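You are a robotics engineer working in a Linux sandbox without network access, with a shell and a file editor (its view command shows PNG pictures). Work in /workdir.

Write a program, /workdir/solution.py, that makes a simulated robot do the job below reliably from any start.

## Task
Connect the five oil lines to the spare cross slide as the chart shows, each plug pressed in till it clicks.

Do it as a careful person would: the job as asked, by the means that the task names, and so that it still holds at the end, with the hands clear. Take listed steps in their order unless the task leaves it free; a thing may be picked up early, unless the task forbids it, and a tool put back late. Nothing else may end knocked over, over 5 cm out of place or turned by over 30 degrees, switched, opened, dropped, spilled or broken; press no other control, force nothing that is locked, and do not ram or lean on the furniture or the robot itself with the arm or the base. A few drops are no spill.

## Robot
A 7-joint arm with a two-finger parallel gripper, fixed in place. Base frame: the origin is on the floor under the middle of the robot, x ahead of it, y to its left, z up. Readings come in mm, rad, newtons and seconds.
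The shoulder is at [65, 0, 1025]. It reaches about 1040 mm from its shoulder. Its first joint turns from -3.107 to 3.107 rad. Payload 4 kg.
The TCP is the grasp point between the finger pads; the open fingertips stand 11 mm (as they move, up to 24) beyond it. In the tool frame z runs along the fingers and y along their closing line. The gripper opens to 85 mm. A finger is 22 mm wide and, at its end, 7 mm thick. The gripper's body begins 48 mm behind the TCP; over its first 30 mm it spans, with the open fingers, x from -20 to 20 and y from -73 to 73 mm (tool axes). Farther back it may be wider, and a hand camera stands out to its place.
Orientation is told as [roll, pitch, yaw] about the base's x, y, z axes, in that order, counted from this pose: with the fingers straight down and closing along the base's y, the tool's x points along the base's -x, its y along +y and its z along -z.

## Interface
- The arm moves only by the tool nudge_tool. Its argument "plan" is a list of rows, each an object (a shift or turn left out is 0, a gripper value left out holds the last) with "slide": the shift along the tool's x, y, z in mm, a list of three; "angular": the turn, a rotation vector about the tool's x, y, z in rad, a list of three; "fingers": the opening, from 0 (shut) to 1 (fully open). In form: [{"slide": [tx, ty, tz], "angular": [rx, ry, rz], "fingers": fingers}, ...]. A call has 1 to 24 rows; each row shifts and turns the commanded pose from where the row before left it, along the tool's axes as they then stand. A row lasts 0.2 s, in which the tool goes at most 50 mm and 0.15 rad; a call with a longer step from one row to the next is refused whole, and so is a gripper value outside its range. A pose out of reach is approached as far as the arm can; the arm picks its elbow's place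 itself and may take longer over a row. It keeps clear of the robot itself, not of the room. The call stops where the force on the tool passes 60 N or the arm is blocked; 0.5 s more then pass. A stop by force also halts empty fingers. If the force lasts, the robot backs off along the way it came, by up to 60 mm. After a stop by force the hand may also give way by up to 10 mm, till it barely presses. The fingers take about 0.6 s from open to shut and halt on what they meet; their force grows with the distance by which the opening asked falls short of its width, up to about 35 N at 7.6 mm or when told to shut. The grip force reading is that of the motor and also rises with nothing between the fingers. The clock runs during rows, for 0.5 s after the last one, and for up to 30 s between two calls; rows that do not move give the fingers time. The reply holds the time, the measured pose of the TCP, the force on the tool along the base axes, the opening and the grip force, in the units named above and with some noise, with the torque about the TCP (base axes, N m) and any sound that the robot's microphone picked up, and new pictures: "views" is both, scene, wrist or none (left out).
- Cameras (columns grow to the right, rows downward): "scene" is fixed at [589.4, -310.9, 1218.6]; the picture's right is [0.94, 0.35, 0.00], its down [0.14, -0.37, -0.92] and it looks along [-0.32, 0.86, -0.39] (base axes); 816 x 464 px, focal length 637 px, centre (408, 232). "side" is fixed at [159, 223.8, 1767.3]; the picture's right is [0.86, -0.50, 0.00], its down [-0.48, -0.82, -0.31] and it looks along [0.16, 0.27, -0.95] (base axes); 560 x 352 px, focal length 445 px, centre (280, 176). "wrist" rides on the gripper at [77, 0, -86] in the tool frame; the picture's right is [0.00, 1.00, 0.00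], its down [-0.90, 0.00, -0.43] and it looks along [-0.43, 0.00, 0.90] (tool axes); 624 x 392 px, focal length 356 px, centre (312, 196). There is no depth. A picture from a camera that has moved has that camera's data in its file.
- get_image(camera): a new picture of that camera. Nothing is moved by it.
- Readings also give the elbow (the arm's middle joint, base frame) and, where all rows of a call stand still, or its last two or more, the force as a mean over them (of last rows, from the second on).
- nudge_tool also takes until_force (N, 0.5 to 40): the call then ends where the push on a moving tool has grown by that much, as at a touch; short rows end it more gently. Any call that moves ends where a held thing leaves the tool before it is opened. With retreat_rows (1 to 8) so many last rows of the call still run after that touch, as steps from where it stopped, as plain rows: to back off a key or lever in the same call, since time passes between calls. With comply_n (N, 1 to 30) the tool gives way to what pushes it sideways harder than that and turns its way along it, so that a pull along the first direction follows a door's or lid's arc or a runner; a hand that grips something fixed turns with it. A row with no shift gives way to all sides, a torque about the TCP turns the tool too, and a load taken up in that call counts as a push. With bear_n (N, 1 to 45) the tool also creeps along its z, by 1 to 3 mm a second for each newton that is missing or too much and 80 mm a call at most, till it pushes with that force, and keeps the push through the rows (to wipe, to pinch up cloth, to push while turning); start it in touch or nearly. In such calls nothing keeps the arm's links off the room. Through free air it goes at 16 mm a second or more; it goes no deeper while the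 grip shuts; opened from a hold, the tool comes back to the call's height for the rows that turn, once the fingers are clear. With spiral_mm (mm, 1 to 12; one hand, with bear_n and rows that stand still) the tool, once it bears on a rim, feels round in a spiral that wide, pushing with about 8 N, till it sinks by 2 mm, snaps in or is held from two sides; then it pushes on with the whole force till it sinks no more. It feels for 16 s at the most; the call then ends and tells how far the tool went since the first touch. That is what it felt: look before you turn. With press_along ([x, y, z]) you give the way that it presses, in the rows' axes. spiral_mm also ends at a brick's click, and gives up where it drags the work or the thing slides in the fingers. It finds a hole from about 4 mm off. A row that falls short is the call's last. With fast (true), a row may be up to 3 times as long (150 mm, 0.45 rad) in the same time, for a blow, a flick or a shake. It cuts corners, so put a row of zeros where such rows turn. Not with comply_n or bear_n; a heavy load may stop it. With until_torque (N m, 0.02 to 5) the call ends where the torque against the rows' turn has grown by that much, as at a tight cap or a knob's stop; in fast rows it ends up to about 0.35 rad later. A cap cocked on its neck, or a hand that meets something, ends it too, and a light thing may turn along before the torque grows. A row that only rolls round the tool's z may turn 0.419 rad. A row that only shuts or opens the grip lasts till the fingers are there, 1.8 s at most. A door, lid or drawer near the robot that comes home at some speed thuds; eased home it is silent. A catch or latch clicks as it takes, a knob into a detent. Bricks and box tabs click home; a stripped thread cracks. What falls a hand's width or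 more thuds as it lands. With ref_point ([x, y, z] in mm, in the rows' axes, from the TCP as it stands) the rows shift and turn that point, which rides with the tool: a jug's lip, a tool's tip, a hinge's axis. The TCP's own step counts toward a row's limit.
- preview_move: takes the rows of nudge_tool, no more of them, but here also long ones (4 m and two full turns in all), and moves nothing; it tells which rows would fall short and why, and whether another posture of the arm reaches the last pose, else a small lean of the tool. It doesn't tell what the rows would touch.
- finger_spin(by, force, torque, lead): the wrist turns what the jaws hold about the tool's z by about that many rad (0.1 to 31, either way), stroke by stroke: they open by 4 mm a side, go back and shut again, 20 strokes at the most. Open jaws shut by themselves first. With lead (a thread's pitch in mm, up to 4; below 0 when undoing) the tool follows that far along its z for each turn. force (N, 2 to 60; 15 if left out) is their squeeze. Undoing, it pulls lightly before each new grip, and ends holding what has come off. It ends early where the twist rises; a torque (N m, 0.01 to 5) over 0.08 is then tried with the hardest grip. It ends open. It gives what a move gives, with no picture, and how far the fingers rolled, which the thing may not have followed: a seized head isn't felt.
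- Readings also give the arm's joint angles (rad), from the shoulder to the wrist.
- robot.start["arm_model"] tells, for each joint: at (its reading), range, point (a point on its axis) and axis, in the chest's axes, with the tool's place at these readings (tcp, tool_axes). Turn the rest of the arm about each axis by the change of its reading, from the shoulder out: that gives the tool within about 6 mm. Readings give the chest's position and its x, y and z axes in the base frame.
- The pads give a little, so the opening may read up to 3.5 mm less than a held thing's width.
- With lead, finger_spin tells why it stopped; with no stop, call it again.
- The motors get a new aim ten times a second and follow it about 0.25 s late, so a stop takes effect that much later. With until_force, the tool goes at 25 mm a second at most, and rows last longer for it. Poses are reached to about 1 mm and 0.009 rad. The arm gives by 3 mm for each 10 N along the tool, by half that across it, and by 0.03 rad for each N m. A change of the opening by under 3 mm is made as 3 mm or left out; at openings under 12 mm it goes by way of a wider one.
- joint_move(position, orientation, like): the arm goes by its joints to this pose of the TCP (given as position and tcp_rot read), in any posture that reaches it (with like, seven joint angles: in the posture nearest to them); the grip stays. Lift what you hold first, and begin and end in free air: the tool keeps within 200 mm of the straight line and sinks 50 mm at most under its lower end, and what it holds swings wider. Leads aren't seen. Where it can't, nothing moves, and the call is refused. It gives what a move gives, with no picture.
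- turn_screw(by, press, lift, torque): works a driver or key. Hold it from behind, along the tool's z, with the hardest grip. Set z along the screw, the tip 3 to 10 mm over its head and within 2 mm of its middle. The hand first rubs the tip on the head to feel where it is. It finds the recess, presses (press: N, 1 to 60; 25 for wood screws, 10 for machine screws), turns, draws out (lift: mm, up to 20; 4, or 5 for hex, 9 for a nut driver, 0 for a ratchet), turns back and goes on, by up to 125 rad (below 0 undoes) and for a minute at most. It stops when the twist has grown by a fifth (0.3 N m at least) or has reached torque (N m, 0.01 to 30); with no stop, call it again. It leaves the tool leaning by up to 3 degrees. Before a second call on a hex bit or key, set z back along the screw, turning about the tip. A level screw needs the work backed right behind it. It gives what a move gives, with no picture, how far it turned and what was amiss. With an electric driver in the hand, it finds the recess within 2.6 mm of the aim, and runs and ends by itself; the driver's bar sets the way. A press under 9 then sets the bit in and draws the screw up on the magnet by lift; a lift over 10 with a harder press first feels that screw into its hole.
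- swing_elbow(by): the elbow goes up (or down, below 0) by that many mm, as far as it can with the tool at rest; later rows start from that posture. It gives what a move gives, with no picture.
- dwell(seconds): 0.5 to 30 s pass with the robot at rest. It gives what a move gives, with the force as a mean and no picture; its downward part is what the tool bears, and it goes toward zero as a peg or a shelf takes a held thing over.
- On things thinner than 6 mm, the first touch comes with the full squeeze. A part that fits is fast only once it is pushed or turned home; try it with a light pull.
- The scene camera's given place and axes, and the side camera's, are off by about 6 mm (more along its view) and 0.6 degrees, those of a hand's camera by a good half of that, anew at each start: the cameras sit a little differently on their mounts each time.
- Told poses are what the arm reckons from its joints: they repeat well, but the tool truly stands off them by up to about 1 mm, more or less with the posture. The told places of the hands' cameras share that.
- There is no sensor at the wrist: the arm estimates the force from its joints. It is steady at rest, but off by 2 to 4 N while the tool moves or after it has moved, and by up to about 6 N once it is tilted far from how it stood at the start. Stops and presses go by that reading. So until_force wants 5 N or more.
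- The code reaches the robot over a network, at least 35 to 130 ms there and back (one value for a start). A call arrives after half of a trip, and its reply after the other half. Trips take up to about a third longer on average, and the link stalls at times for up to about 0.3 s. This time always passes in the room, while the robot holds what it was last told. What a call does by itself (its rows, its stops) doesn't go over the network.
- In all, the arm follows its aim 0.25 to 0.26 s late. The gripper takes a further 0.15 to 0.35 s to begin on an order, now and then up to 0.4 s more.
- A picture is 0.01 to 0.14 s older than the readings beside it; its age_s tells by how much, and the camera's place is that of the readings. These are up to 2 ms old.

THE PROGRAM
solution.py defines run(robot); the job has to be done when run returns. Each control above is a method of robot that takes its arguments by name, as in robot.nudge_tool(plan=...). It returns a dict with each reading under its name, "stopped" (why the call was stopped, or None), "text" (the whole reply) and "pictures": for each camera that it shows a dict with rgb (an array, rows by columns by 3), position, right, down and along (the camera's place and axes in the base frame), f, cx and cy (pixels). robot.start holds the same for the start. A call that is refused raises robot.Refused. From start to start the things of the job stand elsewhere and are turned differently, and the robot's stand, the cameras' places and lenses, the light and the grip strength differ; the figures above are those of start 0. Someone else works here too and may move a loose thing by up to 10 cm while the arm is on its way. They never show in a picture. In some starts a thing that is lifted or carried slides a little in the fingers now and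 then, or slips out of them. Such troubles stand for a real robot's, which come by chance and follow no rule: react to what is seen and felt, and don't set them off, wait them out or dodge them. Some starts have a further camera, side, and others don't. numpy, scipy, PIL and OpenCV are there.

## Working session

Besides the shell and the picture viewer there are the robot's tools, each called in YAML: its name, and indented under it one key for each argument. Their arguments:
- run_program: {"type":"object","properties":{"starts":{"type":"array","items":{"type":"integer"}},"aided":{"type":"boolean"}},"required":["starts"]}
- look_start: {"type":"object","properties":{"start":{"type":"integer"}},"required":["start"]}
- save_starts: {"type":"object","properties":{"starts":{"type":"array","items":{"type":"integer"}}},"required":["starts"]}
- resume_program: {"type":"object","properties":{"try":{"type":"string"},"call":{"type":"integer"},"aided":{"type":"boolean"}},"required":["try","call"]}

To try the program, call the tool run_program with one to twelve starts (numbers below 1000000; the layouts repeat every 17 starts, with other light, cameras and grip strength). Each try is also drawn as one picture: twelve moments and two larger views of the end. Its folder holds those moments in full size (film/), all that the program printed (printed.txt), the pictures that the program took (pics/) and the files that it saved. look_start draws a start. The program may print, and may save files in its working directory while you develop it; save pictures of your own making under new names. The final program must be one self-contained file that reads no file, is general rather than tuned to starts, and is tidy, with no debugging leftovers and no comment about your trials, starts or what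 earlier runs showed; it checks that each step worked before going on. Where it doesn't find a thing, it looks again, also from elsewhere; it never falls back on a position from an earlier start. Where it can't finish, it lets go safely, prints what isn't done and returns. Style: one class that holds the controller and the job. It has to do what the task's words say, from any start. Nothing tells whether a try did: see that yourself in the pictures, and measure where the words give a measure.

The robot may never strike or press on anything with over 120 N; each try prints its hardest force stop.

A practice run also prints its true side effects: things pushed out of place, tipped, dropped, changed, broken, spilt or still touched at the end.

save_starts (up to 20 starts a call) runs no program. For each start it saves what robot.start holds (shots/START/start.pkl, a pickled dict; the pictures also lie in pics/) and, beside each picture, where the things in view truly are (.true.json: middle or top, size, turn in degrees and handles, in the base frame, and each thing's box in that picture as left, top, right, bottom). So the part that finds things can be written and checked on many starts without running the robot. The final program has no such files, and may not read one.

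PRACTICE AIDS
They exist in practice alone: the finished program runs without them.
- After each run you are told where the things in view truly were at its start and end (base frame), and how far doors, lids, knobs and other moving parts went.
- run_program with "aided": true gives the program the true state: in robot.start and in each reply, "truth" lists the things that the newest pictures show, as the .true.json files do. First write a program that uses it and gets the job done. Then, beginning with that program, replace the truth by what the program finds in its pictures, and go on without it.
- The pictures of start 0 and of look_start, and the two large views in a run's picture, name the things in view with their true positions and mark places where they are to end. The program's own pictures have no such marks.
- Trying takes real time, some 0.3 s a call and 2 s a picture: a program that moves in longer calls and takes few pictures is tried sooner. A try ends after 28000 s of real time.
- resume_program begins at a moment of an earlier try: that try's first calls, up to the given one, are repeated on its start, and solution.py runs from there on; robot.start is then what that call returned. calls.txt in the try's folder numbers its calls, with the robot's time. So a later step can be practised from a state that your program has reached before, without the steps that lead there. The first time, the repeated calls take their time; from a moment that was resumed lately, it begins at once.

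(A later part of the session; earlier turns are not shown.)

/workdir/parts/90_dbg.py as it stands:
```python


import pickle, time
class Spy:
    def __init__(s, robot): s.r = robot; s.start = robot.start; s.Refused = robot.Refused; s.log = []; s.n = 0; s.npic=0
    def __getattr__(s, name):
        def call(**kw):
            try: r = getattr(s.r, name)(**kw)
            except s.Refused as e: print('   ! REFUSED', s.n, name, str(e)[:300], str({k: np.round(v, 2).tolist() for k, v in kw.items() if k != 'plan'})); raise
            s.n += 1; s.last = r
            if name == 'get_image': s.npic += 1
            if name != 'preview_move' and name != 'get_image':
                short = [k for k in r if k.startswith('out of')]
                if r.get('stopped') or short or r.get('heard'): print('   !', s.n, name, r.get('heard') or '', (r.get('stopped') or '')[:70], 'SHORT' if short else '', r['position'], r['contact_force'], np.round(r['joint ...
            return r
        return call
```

```bash
cd /workdir && ls && cat build.sh && wc -l parts/*.py && cat parts/00_head.py parts/10_arm.py
```

```text
base.py
build.sh
dev.py
dv.py
e6.py
e7.py
job.py
last.sh
mont.py
old
parts
pics
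plates.pkl
runs
shots
show.py
solution.py
start0
t1.py
t10.py
t11.py
t2.py
t3.py
t5.py
t6.py
t7.py
t8.py
t9.py
tmp
#!/bin/bash
cat parts/[0-8]*.py > job.py
cat job.py parts/90_dbg.py $1 > solution.py
  168 parts/00_head.py
  143 parts/10_arm.py
  148 parts/20_cam.py
  130 parts/30_plug.py
   53 parts/35_chart.py
  148 parts/40_plan.py
   16 parts/90_dbg.py
  806 total
"""Connects five oil lines between a manifold and a cross slide. Units: mm, rad, N."""
from itertools import product
from types import SimpleNamespace

import cv2
import numpy as np
from scipy.optimize import least_squares
from scipy.spatial.transform import Rotation

COLOURS = ('red', 'blue', 'yellow', 'green', 'white')
LINE_LENGTH = 290.0

# Plate frame: origin on the bench under port 3, u from port 1 to port 5, v toward the slide.
PORTS = {'1': (-72, 0), '2': (-36, 0), '3': (0, 0), '4': (36, 0), '5': (72, 0),
         'A': (-95, 80), 'B': (-52, 130), 'C': (0, 80), 'D': (52, 130), 'E': (95, 80)}
RIM = 49.0  # height of the sockets' rims over the bench
BENCH_GUESS = 740.0
# Plate, manifold, slide, slide base, knob and feed pipe: u from, u to, v from, v to, height.
BLOCKS = [(-145, 145, -34, 166, 10), (-96, 96, -28, 14, 38), (-118, 118, 53, 148, 38),
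          (-135, 135, 70, 130, 22), (118, 143, 93, 107, 37), (-132, -96, -11, -3, 26)]

# The chart's sheet leans back. Its diagram's ports count from the foot's middle, right and up.
SHEET_WIDTH, SHEET_HEIGHT, SHEET_LEAN = 420.0, 305.0, np.radians(30)
DIAGRAM = {port: (0.9 * u - 84, 1.115 * v + 68) for port, (u, v) in PORTS.items()}

# A plug along its axis, from the middle of its body: stem tip, body ends, boot end.
TIP, BODY, BOOT = 27.0, 14.0, 22.0
BODY_RADIUS, LYING_HEIGHT = 8.8, 8.0
# Hue from and to (each fading over the given degrees), and the saturation of full colour.
PAINTS = {'red': (-12, 8, 14, 8, 0.55), 'yellow': (44, 5, 62, 10, 0.65), 'green': (115, 15, 150, 15, 0.45),
          'blue': (216, 3, 232, 10, 0.6), 'brass': (33, 8, 52, 10, 0.42)}

UP = np.array([0.0, 0.0, 1.0])
TOOL_DOWN = np.diag([-1.0, 1.0, -1.0])
CAMERA_PLACE = np.array([77.0, 0.0, -86.0])
CAMERA_AXES = np.array([[0, -0.902, -0.4318], [1, 0, 0], [0, -0.4318, 0.902]])
UPPER_ARM, FOREARM, WRIST_TO_TCP = 421.0, 314.4, 309.5
MAST_AZIMUTH = 1.5  # beyond it the upper arm comes near the robot's mast


def unit(v):
    v = np.asarray(v, float)
    return v / np.linalg.norm(v, axis=-1, keepdims=True)


def dot(a, b):
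    return np.sum(a * b, axis=-1)


def wrap(angle):
    return (angle + np.pi) % (2 * np.pi) - np.pi


def level(azimuth):
    """The horizontal unit vector with this azimuth."""
    return np.stack([np.cos(azimuth), np.sin(azimuth), np.zeros_like(azimuth, float)], -1)


def azimuth_of(v):
    return np.arctan2(v[..., 1], v[..., 0])


def turn(vector):
    return Rotation.from_rotvec(vector).as_matrix()


def ramp(x, low, high):
    return np.clip((x - low) / (high - low), 0, 1)


def project(view, points):
    """Pixel places (pixel centres at whole numbers) of points in the base frame."""
    p = (points - view.place) @ view.axes
    return view.f * p[..., :2] / np.maximum(p[..., 2:], 1.0) + view.centre


def on_plane(view, pixels, z):
    """Where the rays through these pixels meet the horizontal plane at height z."""
    p = (np.asarray(pixels, float) - view.centre) / view.f
    ray = p @ view.axes[:, :2].T + view.axes[:, 2]
    return view.place + ray * (z - view.place[2]) / np.minimum(ray[..., 2:], -1e-6)


def sample(image, pixels):
    """The image's values at pixel places of any shape; zero outside the picture."""
    flat = pixels.reshape(-1, pixels.shape[-2], 2).astype(np.float32)
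    values = cv2.remap(image, flat, None, cv2.INTER_LINEAR)
    return values.reshape(pixels.shape[:-1] + image.shape[2:])


def plug_template():
    """Probes round a plug's outline. Each row: place along and across the axis, outward step in
    the picture, bulge of the end face, weight on the plug's colour and weight on brass."""
    rows = []

    def edge(places, gap, weights):
        for (along, across, normal, bulge), side in product(places, (-1, 1)):
            step = gap * side * np.array(normal)
            rows.append([along, across + step[0], step[1], bulge,
                         *(-side * np.array(weights) / len(places))])

    sides = [(a, s * BODY_RADIUS, (s, 0), 0) for a in np.linspace(-11, 11, 6) for s in (-1, 1)]
    ends = [(e * (BODY - 0.5), b, (0, e), e * np.sqrt(BODY_RADIUS ** 2 - b * b) * 0.9)
            for e in (-1, 1) for b in (-6, -5, 5, 6)]
    stem = [(a, s * 3, (s, 0), 0) for a in (19, 21, 24) for s in (-1, 1)]
    for gap in (1.3, 3.0):
        edge(sides, gap, (0.16, 0))
        edge(ends, gap, (0.08, 0))
        edge([(TIP, b, (0, 1), 2.5) for b in (-1, 1)], gap, (0, 0.04))
    edge(stem, 1.5, (0, 0.16))
    rows += [[a, b, 0, 0, 0.12 / 6, 0] for a in (-7, 0, 7) for b in (-3, 3)]
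    rows += [[a, 0, 0, 0, 0, 0.05] for a in (18, 20.5)]
    rows += [[-BOOT + 2.5, 0, 0, 0, -0.08, -0.12], [-BOOT - 2.5, 0, 0, 0, 0.06, 0]]
    return np.array(rows, np.float32)


TEMPLATE = plug_template()
ROUGH = np.array([[-8, 0, 0, 0, 0.25, 0], [8, 0, 0, 0, 0.25, 0], [0, 14, 0, 0, -0.2, 0], [0, -14, 0, 0, -0.2, 0],
                  [19, 0, 0, 0, 0, 0.3], [24, 0, 0, 0, 0, 0.2], [22, 8, 0, 0, 0, -0.15],
                  [22, -8, 0, 0, 0, -0.15], [-19, 0, 0, 0, -0.15, -0.15]], np.float32)


def hand_boxes(opening):
    """The hand as boxes in the tool frame, mirrored in y: lower and upper corners. The first is the
    space between the pads, the next two are the fingers, and the others include a margin."""
    w = opening / 2
    return np.array([
        [(-11, -w, -14), (11, w, 24.3)], [(-11, w, -14), (11, w + 7, 24.3)], [(-8, w, -17), (8, w + 14.5, 17.5)],
        [(-18, w, -42), (18, w + 35, -15)], [(-23, -9, -108), (23, 71, -36)], [(-55, -9, -125), (-24, 19, -82)],
        [(30, -9, -121), (103, 17, -81)], [(-42, -9, -160), (42, 42, -100)], [(-48, -9, -166), (82, 49, -139)],
        [(-50, -9, -350), (50, 50, -160)]], np.float32)


def box_distances(boxes, pos, rot, points):
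    """For each tool pose and hand box, the distance of the nearest point; negative inside."""
    result = np.full((len(pos), len(boxes)), 99.0)
    for i in range(len(pos)):
        p = ((points - pos[i]) @ rot[i]).astype(np.float32)
        p[:, 1] = abs(p[:, 1])
        p = p[(abs(p[:, 0] - 25) < 95) & (p[:, 1] < 85) & (p[:, 2] < 40), None]
        if len(p):
            out = np.maximum(boxes[:, 0] - p, p - boxes[:, 1])
            result[i] = (np.linalg.norm(np.maximum(out, 0), axis=-1) + np.minimum(out.max(-1), 0)).min(0)
    return result


def plug_frames(angles):
    """A plug's axes (stem, left, up) from rows of heading, dip and roll."""
    return Rotation.from_euler('ZYX', angles).as_matrix()


def make_grasp(tilt, flip, depth=6.5):
    """The tool's place and axes in a plug's frame. The fingers stand at the tilt to the stem, with the
    camera on the stem's side or (flip -1) the line's, and their tips reach by depth past the axis."""
    sin, cos = np.sin(tilt), np.cos(tilt)
    x, z = np.array([sin, 0, cos]), np.array([cos, 0, -sin])
    contact = (min(depth * sin / cos, (22 - depth * cos) / sin) - depth * cos / sin) / 2
    corner = np.array([-max(contact, 22 * sin - 12.5), 0, -depth])
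    return SimpleNamespace(tilt=tilt, flip=flip, place=corner + 11 * x - 24.3 * z,
                           axes=np.column_stack([flip * x, [0, -flip, 0], z]))


def tool_poses(grasp, centres, angles):
    """The tool's positions and rotations that put a grasped plug at these centres and angles."""
    frames = plug_frames(angles)
    return centres + frames @ grasp.place, frames @ grasp.axes


class OilLineJob:
    """The arm's controller, the picture analysis and the job itself."""

    def __init__(self, robot):
        self.robot = robot
        self.clicked = False
        self.note(robot.start)
        model = robot.start['arm_model']
        self.shoulder = robot.start['chest position'] + np.array(
            [*model['point'][0][:2], model['point'][1][2]])
        self.limits = np.array(model['range'])
        self.random = np.random.default_rng(0)
        self.mount_error = np.zeros(6)
        self.origin = np.array([0.0, 0.0, BENCH_GUESS])
        self.plate_axes = np.eye(3)
        self.chart_stand = None
        self.lines = None
        self.seated = set()

    # ------------------------------------------------------------------ arm

    def note(self, reply):
        """Keeps a reply's readings and tells whether its call ran to the end."""
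        self.reply = reply
        self.pos = np.array(reply['position'], float)
        self.rot = Rotation.from_euler('xyz', reply['tcp_rot']).as_matrix() @ TOOL_DOWN
        self.joints = np.array(reply['joint angles'], float)
        self.force = np.array(reply['contact_force'], float)
        self.clicked |= 'snap' in str(reply.get('heard')) or 'click' in str(reply.get('heard'))
        return not reply['stopped'] and not any(key.startswith('out of reach') for key in reply)

    def rows_through(self, poses, step, angle):
        """Rows that lead from the present pose through these (position, rotation) pairs."""
        rows, pos, rot = [], self.pos, self.rot
        for goal, goal_rot in poses:
            spin = Rotation.from_matrix(rot.T @ goal_rot).as_rotvec()
            count = int(max(np.linalg.norm(goal - pos) / step, np.linalg.norm(spin) / angle)) + 1
            for i in range(count):
                slide = (goal - pos) @ rot @ turn(spin * i / count) / count
                rows.append({'slide': slide.tolist(), 'angular': (spin / count).tolist()})
            pos, rot = goal, goal_rot
        return rows

    def send(self, rows, **options):
        return all(self.note(self.robot.nudge_tool(plan=rows[i:i + 24], **options))
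                   for i in range(0, len(rows), 24))

    def move(self, *poses, step=40.0, angle=0.14, opening=None, **options):
        rows = self.rows_through(poses, step, angle)
        if opening is not None:
            rows[0]['fingers'] = opening / 85
        return self.send(rows, **options)

    def shift(self, offset, step=20.0, **options):
        return self.move((self.pos + offset, self.rot), step=step, **options)

    def set_fingers(self, opening):
        if abs(self.reply['opening'] - opening) > 1:
            self.send([{'fingers': opening / 85}])

    def in_reach(self, *poses):
        rows = self.rows_through(poses, 4000.0, 7.0)
        return 'every row is in reach' in self.robot.preview_move(plan=rows)['text']

    def glide(self, pos, rot, **options):
        """Goes straight to a pose if the whole way is in reach and clear; tells whether it did."""
        share = np.linspace(0, 1, 13)[1:, None]
        way = (self.pos + share * (pos - self.pos),
               self.rot @ turn(share * Rotation.from_matrix(self.rot.T @ rot).as_rotvec()))
        return (self.best_posture(*way)[1] > 0.08 and self.hazard(*way, 85).max() < 0.5
                and self.in_reach(*zip(*way)) and self.move((pos, rot), **options))

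    def posture(self, pos, rot):
        """Joint angles, elbow up and wrist pitched forward, for tool poses of any batch shape."""
        tool_x, tool_z = rot[..., 0], rot[..., 2]
        wrist = pos - WRIST_TO_TCP * tool_z - self.shoulder
        azimuth, span = azimuth_of(wrist), np.linalg.norm(wrist, axis=-1)
        elbow = np.arccos(np.clip((span ** 2 - UPPER_ARM ** 2 - FOREARM ** 2)
                                  / (2 * UPPER_ARM * FOREARM), -1, 1))
        lean = np.arccos(wrist[..., 2] / span) - np.arctan2(
            FOREARM * np.sin(elbow), UPPER_ARM + FOREARM * np.cos(elbow))
        forearm = (level(azimuth) * np.sin(lean + elbow)[..., None]
                   + UP * np.cos(lean + elbow)[..., None])
        side = level(azimuth + np.pi / 2)
        hinge = unit(np.cross(forearm, tool_z) + 1e-6 * side)
        roll = -np.arctan2(dot(np.cross(side, hinge), forearm), dot(side, hinge))
        pitch = np.arccos(np.clip(dot(forearm, tool_z), -1, 1))
        rest_x = np.cross(tool_z, hinge)
        spin = -np.arctan2(dot(np.cross(rest_x, tool_x), tool_z), dot(rest_x, tool_x))
        return np.stack([azimuth, lean, 0 * lean, elbow, roll, pitch, spin], -1)

    def best_posture(self, pos, rot):
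        """Start joints for a path of poses, and the margin that it keeps from the joints' limits."""
        path = self.posture(pos, rot)
        best = None
        for flip in (0, 1):
            joints = path.copy()
            joints[:, 5] *= 1 - 2 * flip
            joints[:, [4, 6]] = np.unwrap(wrap(path[:, [4, 6]] + np.pi * flip), axis=0)
            margin = np.minimum(joints - self.limits[:, 0], self.limits[:, 1] - joints).min(0)
            rank = margin.min() + 0.05 * margin[[4, 6]].min()
            if best is None or rank > best[0]:
                best = rank, joints[0], margin.min()
        return best[1:]

    def safe_height(self, rot):
        """The height of the TCP from which the hand can swing over everything on the bench."""
        return self.origin[2] + 270 + WRIST_TO_TCP * (1 + rot[2, 2])

    def rise(self):
        if self.pos[2] < self.safe_height(self.rot) - 15:
            self.shift(UP * (self.safe_height(self.rot) - self.pos[2]), step=35.0)

    def swing_to(self, pos, rot, joints):
        """Goes by the joints to a pose high over the bench; tells whether it got there."""
        angles = Rotation.from_matrix(rot @ TOOL_DOWN).as_euler('xyz')
        try:
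            return self.note(self.robot.joint_move(
                position=pos.tolist(), orientation=angles.tolist(), like=joints.tolist()))
        except self.robot.Refused:
            return False

    def go_home(self):
        """Brings the hand upright in front of the robot, away from its mast."""
        self.rise()
        if self.joints[0] > MAST_AZIMUTH:
            back = turn(-0.5 * UP)
            self.glide(self.shoulder + back @ (self.pos - self.shoulder), back @ self.rot)
        azimuth = min(azimuth_of(self.pos - self.shoulder), 1.1)
        home = self.shoulder + 430 * level(azimuth) + 60 * UP
        upright = turn(UP * (azimuth + np.pi)) @ TOOL_DOWN
        return self.swing_to(home, upright, self.posture(home, upright)) or self.glide(home, upright)

    def travel(self, pos, rot, joints=None):
        """Takes the empty hand to a pose from above, in a posture near the given joints."""
        over = np.array([*pos[:2], max(pos[2], self.safe_height(rot))])
        if joints is None:
            joints = self.best_posture(over[None], rot[None])[0]
        self.rise()
        arrived = self.swing_to(over, rot, joints) or (
            self.go_home() and (self.swing_to(over, rot, joints) or self.glide(over, rot)))
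        return arrived and self.move((pos, rot), step=35.0)
```

```bash
cd /workdir && cat parts/20_cam.py parts/30_plug.py
```

```text
    # -------------------------------------------------------------- cameras

    def view_of(self, picture):
        """A picture with its colour cast taken out, and the geometry of its camera."""
        image = picture['rgb'].astype(np.float32) / 255
        pixels = image[::3, ::3].reshape(-1, 3)
        high, low = pixels.max(1), pixels.min(1)
        grey = pixels[(high > 0.12) & (high < 0.92) & (high - low < 0.3 * high)]
        if len(grey) > 100:
            image /= np.median(grey / grey.mean(1, keepdims=True), 0)
        axes = np.column_stack([picture[key] for key in ('right', 'down', 'along')])
        return SimpleNamespace(image=image, place=np.array(picture['position'], float), axes=axes,
                               f=picture['f'], centre=np.array([picture['cx'], picture['cy']]) - 0.5)

    @staticmethod
    def remounted(view, error):
        """The view as seen from where the hand camera really sits."""
        return SimpleNamespace(**{**vars(view), 'place': view.place + view.axes @ error[:3],
                                  'axes': view.axes @ turn(error[3:])})

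    def snapshot(self):
        picture = self.robot.get_image(camera='wrist')['pictures']['wrist']
        return self.remounted(self.view_of(picture), self.mount_error)

    def look(self, target, distance, left=0.0, outward=0.0, spin=0.0):
        """A view of the target from above. The line of sight leans to the left and outward by these
        slopes, or by the nearest ones that the arm can take."""
        azimuth = azimuth_of(target - self.shoulder)
        change = np.mgrid[-0.6:0.61:0.1, -0.6:0.81:0.1].reshape(2, -1).T
        slopes = change + (left, outward)
        along = unit(slopes @ level(azimuth + np.array([np.pi / 2, 0])) - UP)
        down = unit(np.cross(along, level(azimuth + spin - np.pi / 2)))
        rot = np.stack([np.cross(down, along), down, along], -1) @ CAMERA_AXES.T
        pos = target - distance * along - rot @ CAMERA_PLACE
        pos -= along * (np.maximum(self.origin[2] + 40 + 185 * bool(self.seated) - pos[:, 2], 0) / -along[:, 2])[:, None]
        joints = self.posture(pos, rot)
        strain = (np.maximum(joints[:, 0] - MAST_AZIMUTH, 0) * 4 + 3 * (abs(joints[:, 3] - 1.35) > 1)
                  + self.hazard(pos, rot, 85))
        best = np.argmin(strain + np.linalg.norm(change, axis=1))
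        if not self.glide(pos[best], rot[best], opening=85):
            self.travel(pos[best], rot[best])
            self.set_fingers(85)
        return self.snapshot()

    def climb(self, score, start, spread):
        """Maximises a score over rows of parameters by a narrowing random search."""
        best, scatter = start, spread * np.eye(len(start))
        for _ in range(16):
            tries = best + self.random.normal(size=(160, len(start))) @ scatter
            steps = tries[np.argsort(-score(tries))[:20]] - best
            scatter = np.linalg.cholesky(steps.T @ steps / 20 + 0.01 * np.eye(len(start))).T
            best = best + steps.mean(0)
        return best, score(best[None])[0]

    # ---------------------------------------------------------------- plate

    def at(self, u, v, height=0.0):
        return self.origin + self.plate_axes @ [u, v, height]

    def rim(self, port):
        return self.at(*PORTS[port], RIM)

    def match_ports(self, view):
        """Fits the pattern of the ten sockets to a view's brass spots: (score, port 3, heading)."""
        hsv = cv2.cvtColor(cv2.GaussianBlur(view.image, (0, 0), 0.8), cv2.COLOR_RGB2HSV)
        brass = (abs(hsv[..., 0] - 40) < 15) & (hsv[..., 1] > 0.35) & (hsv[..., 2] > 0.15)
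        _, _, stats, centres = cv2.connectedComponentsWithStats(brass.astype(np.uint8))
        spots = on_plane(view, centres[1:], self.origin[2] + RIM - 4)
        scale = (spots - view.place) @ view.axes[:, 2] / view.f
        size = stats[1:, 2:4].max(1) * scale
        spots = spots[(size > 7) & (size < 36) & (stats[1:, 4] * scale ** 2 > 40)
                      & (np.hypot(*spots.T[:2]) < 1200)][:60]
        spots = spots[:, 0] + 1j * spots[:, 1]
        pattern = np.array([complex(*place) for place in PORTS.values()])
        best = 0.0, None, None
        for a, b in zip(*np.nonzero(np.triu(abs(pattern[:, None] - pattern) > 70))):
            factors = (spots - spots[:, None]) / (pattern[b] - pattern[a])
            for i, j in np.argwhere(abs(abs(factors) - 1) < 0.12):
                placed = spots[i] + factors[i, j] * (pattern - pattern[a])
                score = np.clip(1 - (abs(placed[:, None] - spots).min(1) / 12) ** 2, 0, 1).sum()
                if score > best[0]:
                    best = score, placed[2], np.angle(factors[i, j])
        return best

    def place_plate(self, views):
        """Takes the plate's place from the view that shows its sockets best, if any does."""
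        score, port, heading = max(map(self.match_ports, views), key=lambda match: match[0])
        if score > 5.5:
            self.origin[:2] = port.real, port.imag
            self.plate_axes = turn(UP * heading)
        return score > 5.5

    @staticmethod
    def bore_pixel(view, guess):
        """The pixel at the middle of the socket's bore near this point, or None."""
        steps = np.arange(-14, 14.01, 0.25)
        x, y = np.meshgrid(steps, steps)
        points = guess + np.stack([x, y, 0 * x], -1)
        patch = sample(view.image, project(view, points))
        brass = np.clip(patch[..., :2].mean(-1) - patch[..., 2], 0, None)
        brass = np.clip(brass / max(np.percentile(brass, 85), 0.05), 0, 1)
        radius = np.hypot(x, y)[28:-28, 28:-28]
        ring, hole = (radius > 5) & (radius < 7), radius < 3.6
        fit = cv2.filter2D(brass, -1, ring / ring.sum() - hole / hole.sum())[28:-28, 28:-28]
        if fit.max() < 0.45:
            return None
        weight = np.clip(fit - 0.8 * fit.max(), 0, None)
        return project(view, np.average(points[28:-28, 28:-28], (0, 1), weight))

    def adjust(self, views):
        """Solves for the plate's pose and the hand camera's mounting from the sockets' bores."""
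        pattern = np.array([(*place, RIM - 0.8) for place in PORTS.values()])
        seen = [(i, port, self.bore_pixel(self.remounted(view, self.mount_error), self.at(*port)))
                for i, view in enumerate(views) for port in pattern]
        seen = [entry for entry in seen if entry[2] is not None]
        if len(seen) < 5 * len(views):
            return False

        def misfit(x):
            arm_errors = x[10:].reshape(-1, 3)
            cameras = [self.remounted(view, x[4:10]) for view in views]
            pixels = [project(cameras[i], x[:3] + turn(UP * x[3]) @ port + arm_errors[i]) - pixel
                      for i, port, pixel in seen]
            return np.concatenate([np.ravel(pixels) / 0.2, x[4:7] / 3, x[7:10] / 0.007, x[10:] / 0.5])

        start = np.r_[self.origin, azimuth_of(self.plate_axes[:, 0]), self.mount_error, np.zeros(3 * len(views))]
        fit = least_squares(misfit, start, loss='soft_l1', x_scale='jac')
        if np.median(abs(fit.fun)) > 3:
            return False
        self.origin, self.plate_axes, self.mount_error = fit.x[:3], turn(UP * fit.x[3]), fit.x[4:10]
        return True

    def find_plate(self):
        """Finds the sockets, coarsely in any view and then exactly with the hand camera."""
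        found = self.place_plate(map(self.view_of, self.robot.start['pictures'].values()))
        for azimuth in np.radians([45, 0, 90, -45, 135, -90]):
            spot = self.at(0, 60) if found else np.array([0, 0, BENCH_GUESS]) + 550 * level(azimuth)
            self.mount_error = np.zeros(6)
            view = self.look(spot, 400)
            found = self.place_plate([view])
            if found and self.adjust([view]):
                views = [self.look(self.at(0, 55, RIM), 250, *lean) for lean in (
                    (0.5, 0.1, 0), (0.1, 0, 0.9), (0, 0.45, 0), (-0.1, 0, -0.9), (-0.5, 0.1, 0))]
                views = [self.remounted(view, -self.mount_error) for view in views] + [view]
                if self.adjust(views) and self.adjust(views):
                    return
        raise RuntimeError('the plate with the sockets was not found')

    # ---------------------------------------------------------------- plugs

    def local(self, points):
        return (points - self.origin) @ self.plate_axes

    def ground(self, points, margin=0.0):
        """The height of the bench, the plate or its fittings under these points."""
        u, v, _ = np.moveaxis(self.local(points), -1, 0)
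        height = np.zeros_like(u)
        for u0, u1, v0, v1, top in BLOCKS:
            inside = (u > u0 - margin) & (u < u1 + margin) & (v > v0 - margin) & (v < v1 + margin)
            height = np.maximum(height, inside * top)
        for port_u, port_v in PORTS.values():
            height = np.maximum(height, RIM * (np.hypot(u - port_u, v - port_v) < 10 + margin))
        return self.origin[2] + height

    @staticmethod
    def paint(view, colour, distance):
        """How surely each pixel shows this colour, for things at about this distance."""
        if colour == 'white':
            pale = cv2.GaussianBlur(view.image.min(2), (0, 0), 0.7)
            size = int(26 * view.f / distance) | 1
            around = cv2.morphologyEx(pale, cv2.MORPH_OPEN, np.ones((size, size), np.uint8))
            return ramp(pale / (around + 0.04), 1.2, 1.9) * ramp(pale / (view.image.max(2) + 0.01), 0.65, 0.8)
        hue, saturation, value = cv2.split(
            cv2.cvtColor(cv2.GaussianBlur(view.image, (0, 0), 0.7), cv2.COLOR_RGB2HSV))
        hue = (hue + 60) % 360 - 60
        low, low_fade, high, high_fade, full = PAINTS[colour]
        return (ramp(hue, low - low_fade, low) * ramp(hue, high + high_fade, high)
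                * ramp(saturation, 0.35 * full, full) * ramp(value, 0.05, 0.12))

    def painted(self, views, colour, near):
        """The views, each with maps of a plug's colour, bridged under crossing lines, and of brass."""
        result = []
        for view in views:
            distance = np.linalg.norm(near - view.place)
            disc = cv2.getStructuringElement(cv2.MORPH_ELLIPSE, (int(8 * view.f / distance) | 1,) * 2)
            body, value = self.paint(view, colour, distance), view.image.max(2)
            bright = ramp(value / (cv2.morphologyEx(value, cv2.MORPH_CLOSE, disc) + 0.01), 0.55, 0.75)
            body = np.maximum(body, bright * cv2.morphologyEx(body, cv2.MORPH_CLOSE, disc))
            result.append(SimpleNamespace(**vars(view), maps=np.dstack([body, self.paint(view, 'brass', distance)])))
        return result

    @staticmethod
    def in_sight(view, points):
        """Which points lie in the picture and clear of the open fingers."""
        offset = abs((project(view, points) - view.centre) / view.centre)
        x, y, z = np.moveaxis((points - view.place) @ view.axes, -1, 0)
        return (offset.max(-1) < 0.96) & ((y < 0.13 * z) | (abs(x) < 0.3 * z))

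    def plug_score(self, views, centres, stems, template=TEMPLATE):
        """How well plugs with these centres and stem directions fit the views; 1 is perfect."""
        along, across, outward, bulge = template.T[:4, :, None]
        total, seen = 0, 0
        for view in views:
            sight = unit(centres - view.place)
            side = unit(np.cross(stems, sight) + 1e-9)
            forward = np.cross(sight, side)
            slant = abs(dot(stems, sight))[:, None, None]
            points = (centres[:, None] + along * stems[:, None] + across * side[:, None]
                      + (outward + bulge * slant) * forward[:, None])
            visible = self.in_sight(view, centres)
            total += visible * np.einsum('nkc,kc->n', sample(view.maps, project(view, points)), template[:, 4:])
            seen += visible
        return total / np.maximum(seen, min(2, len(views)))

    def refine_plug(self, views, centre, stem, spread=3.0, lying=False):
        """The best fitting plug near this one; a lying one is kept flat on the bench."""
        def pose(x):
            free = [1, 1, not lying]
            return x[:, :3] * free + lying * UP * (self.origin[2] + LYING_HEIGHT), unit(x[:, 3:] * free)

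        best, score = self.climb(lambda x: self.plug_score(views, *pose(x)), np.r_[centre, 20 * stem], spread)
        centres, stems = pose(best[None])
        return SimpleNamespace(centre=centres[0], stem=stems[0], lying=lying, score=score)

    def settle_plug(self, views, centre, stem):
        """Refines a plug's pose, and lays it exactly flat if it rests on the bench."""
        plug = self.refine_plug(views, centre, stem)
        if abs(plug.centre[2] - self.origin[2] - LYING_HEIGHT) < 2.5 and abs(plug.stem[2]) < 0.12:
            flat = self.refine_plug(views, plug.centre, plug.stem, 1.0, lying=True)
            if flat.score > plug.score - 0.03:
                return flat
        return plug

    def find_plugs(self, views, colour, near, radius):
        """The loose plugs of a colour round a place, best first. One view finds lying ones only."""
        views = self.painted(views, colour, near)
        lying = len(views) == 1
        steps = np.arange(-radius, radius, 4.0)
        heights = self.origin[2] + LYING_HEIGHT + np.arange(0, 1 if lying else 76, 5.0)
        spots = np.stack(np.meshgrid(near[0] + steps, near[1] + steps, heights), -1).reshape(-1, 3)
        evidence, seen = np.ones(len(spots)), 0
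        for view in views:
            scale = view.f / np.linalg.norm(near - view.place)
            solid = cv2.GaussianBlur(view.maps[..., 0], (0, 0), 4 * scale)
            stem_near = cv2.dilate(view.maps[..., 1], np.ones((int(48 * scale),) * 2, np.uint8))
            visible = self.in_sight(view, spots)
            values = sample(solid * (0.5 + 0.5 * stem_near), project(view, spots.reshape(len(steps), -1, 3)))
            evidence = np.where(visible, np.minimum(evidence, values.ravel()), evidence)
            seen += visible
        evidence *= seen >= min(2, len(views))
        spots = spots[np.argsort(-evidence)[:min(1500, (evidence > 0.35).sum())]]
        spots = spots[spots[:, 2] > self.ground(spots, -3) + 4]
        stems = np.concatenate([level(np.linspace(0, 2 * np.pi, count, False)) * np.cos(dip) - UP * np.sin(dip)
                                for dip, count in ((0, 24), (0.45, 18), (0.9, 12), (1.35, 5), (-0.45, 18))
                                if dip == 0 or not lying])
        centres, stems = np.repeat(spots, len(stems), 0), np.tile(stems, (len(spots), 1))
        if not len(centres):
            return []
        rough = np.concatenate([self.plug_score(views, centres[i:i + 4000], stems[i:i + 4000], ROUGH)
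                                for i in range(0, len(centres), 4000)])
        keep = np.argsort(-rough)[:5000]
        centres, stems = centres[keep], stems[keep]
        scores = self.plug_score(views, centres, stems)
        plugs = []
        for _ in range(8):
            if scores.max() < 0.25:
                break
            i = np.argmax(scores)
            plug = (self.refine_plug(views, centres[i], stems[i], lying=True) if lying
                    else self.settle_plug(views, centres[i], stems[i]))
            scores[(np.linalg.norm(centres - centres[i], axis=1) < 12) & (stems @ stems[i] > 0.5)] = 0
            if plug.score > 0.6:
                scores[np.linalg.norm(centres - plug.centre, axis=1) < 16] = 0
            plugs.append(plug)
        plugs.sort(key=lambda plug: -plug.score)
        return [plug for i, plug in enumerate(plugs) if plug.score > 0.2
                and all(np.linalg.norm(plug.centre - other.centre) > 16 for other in plugs[:i])]
```

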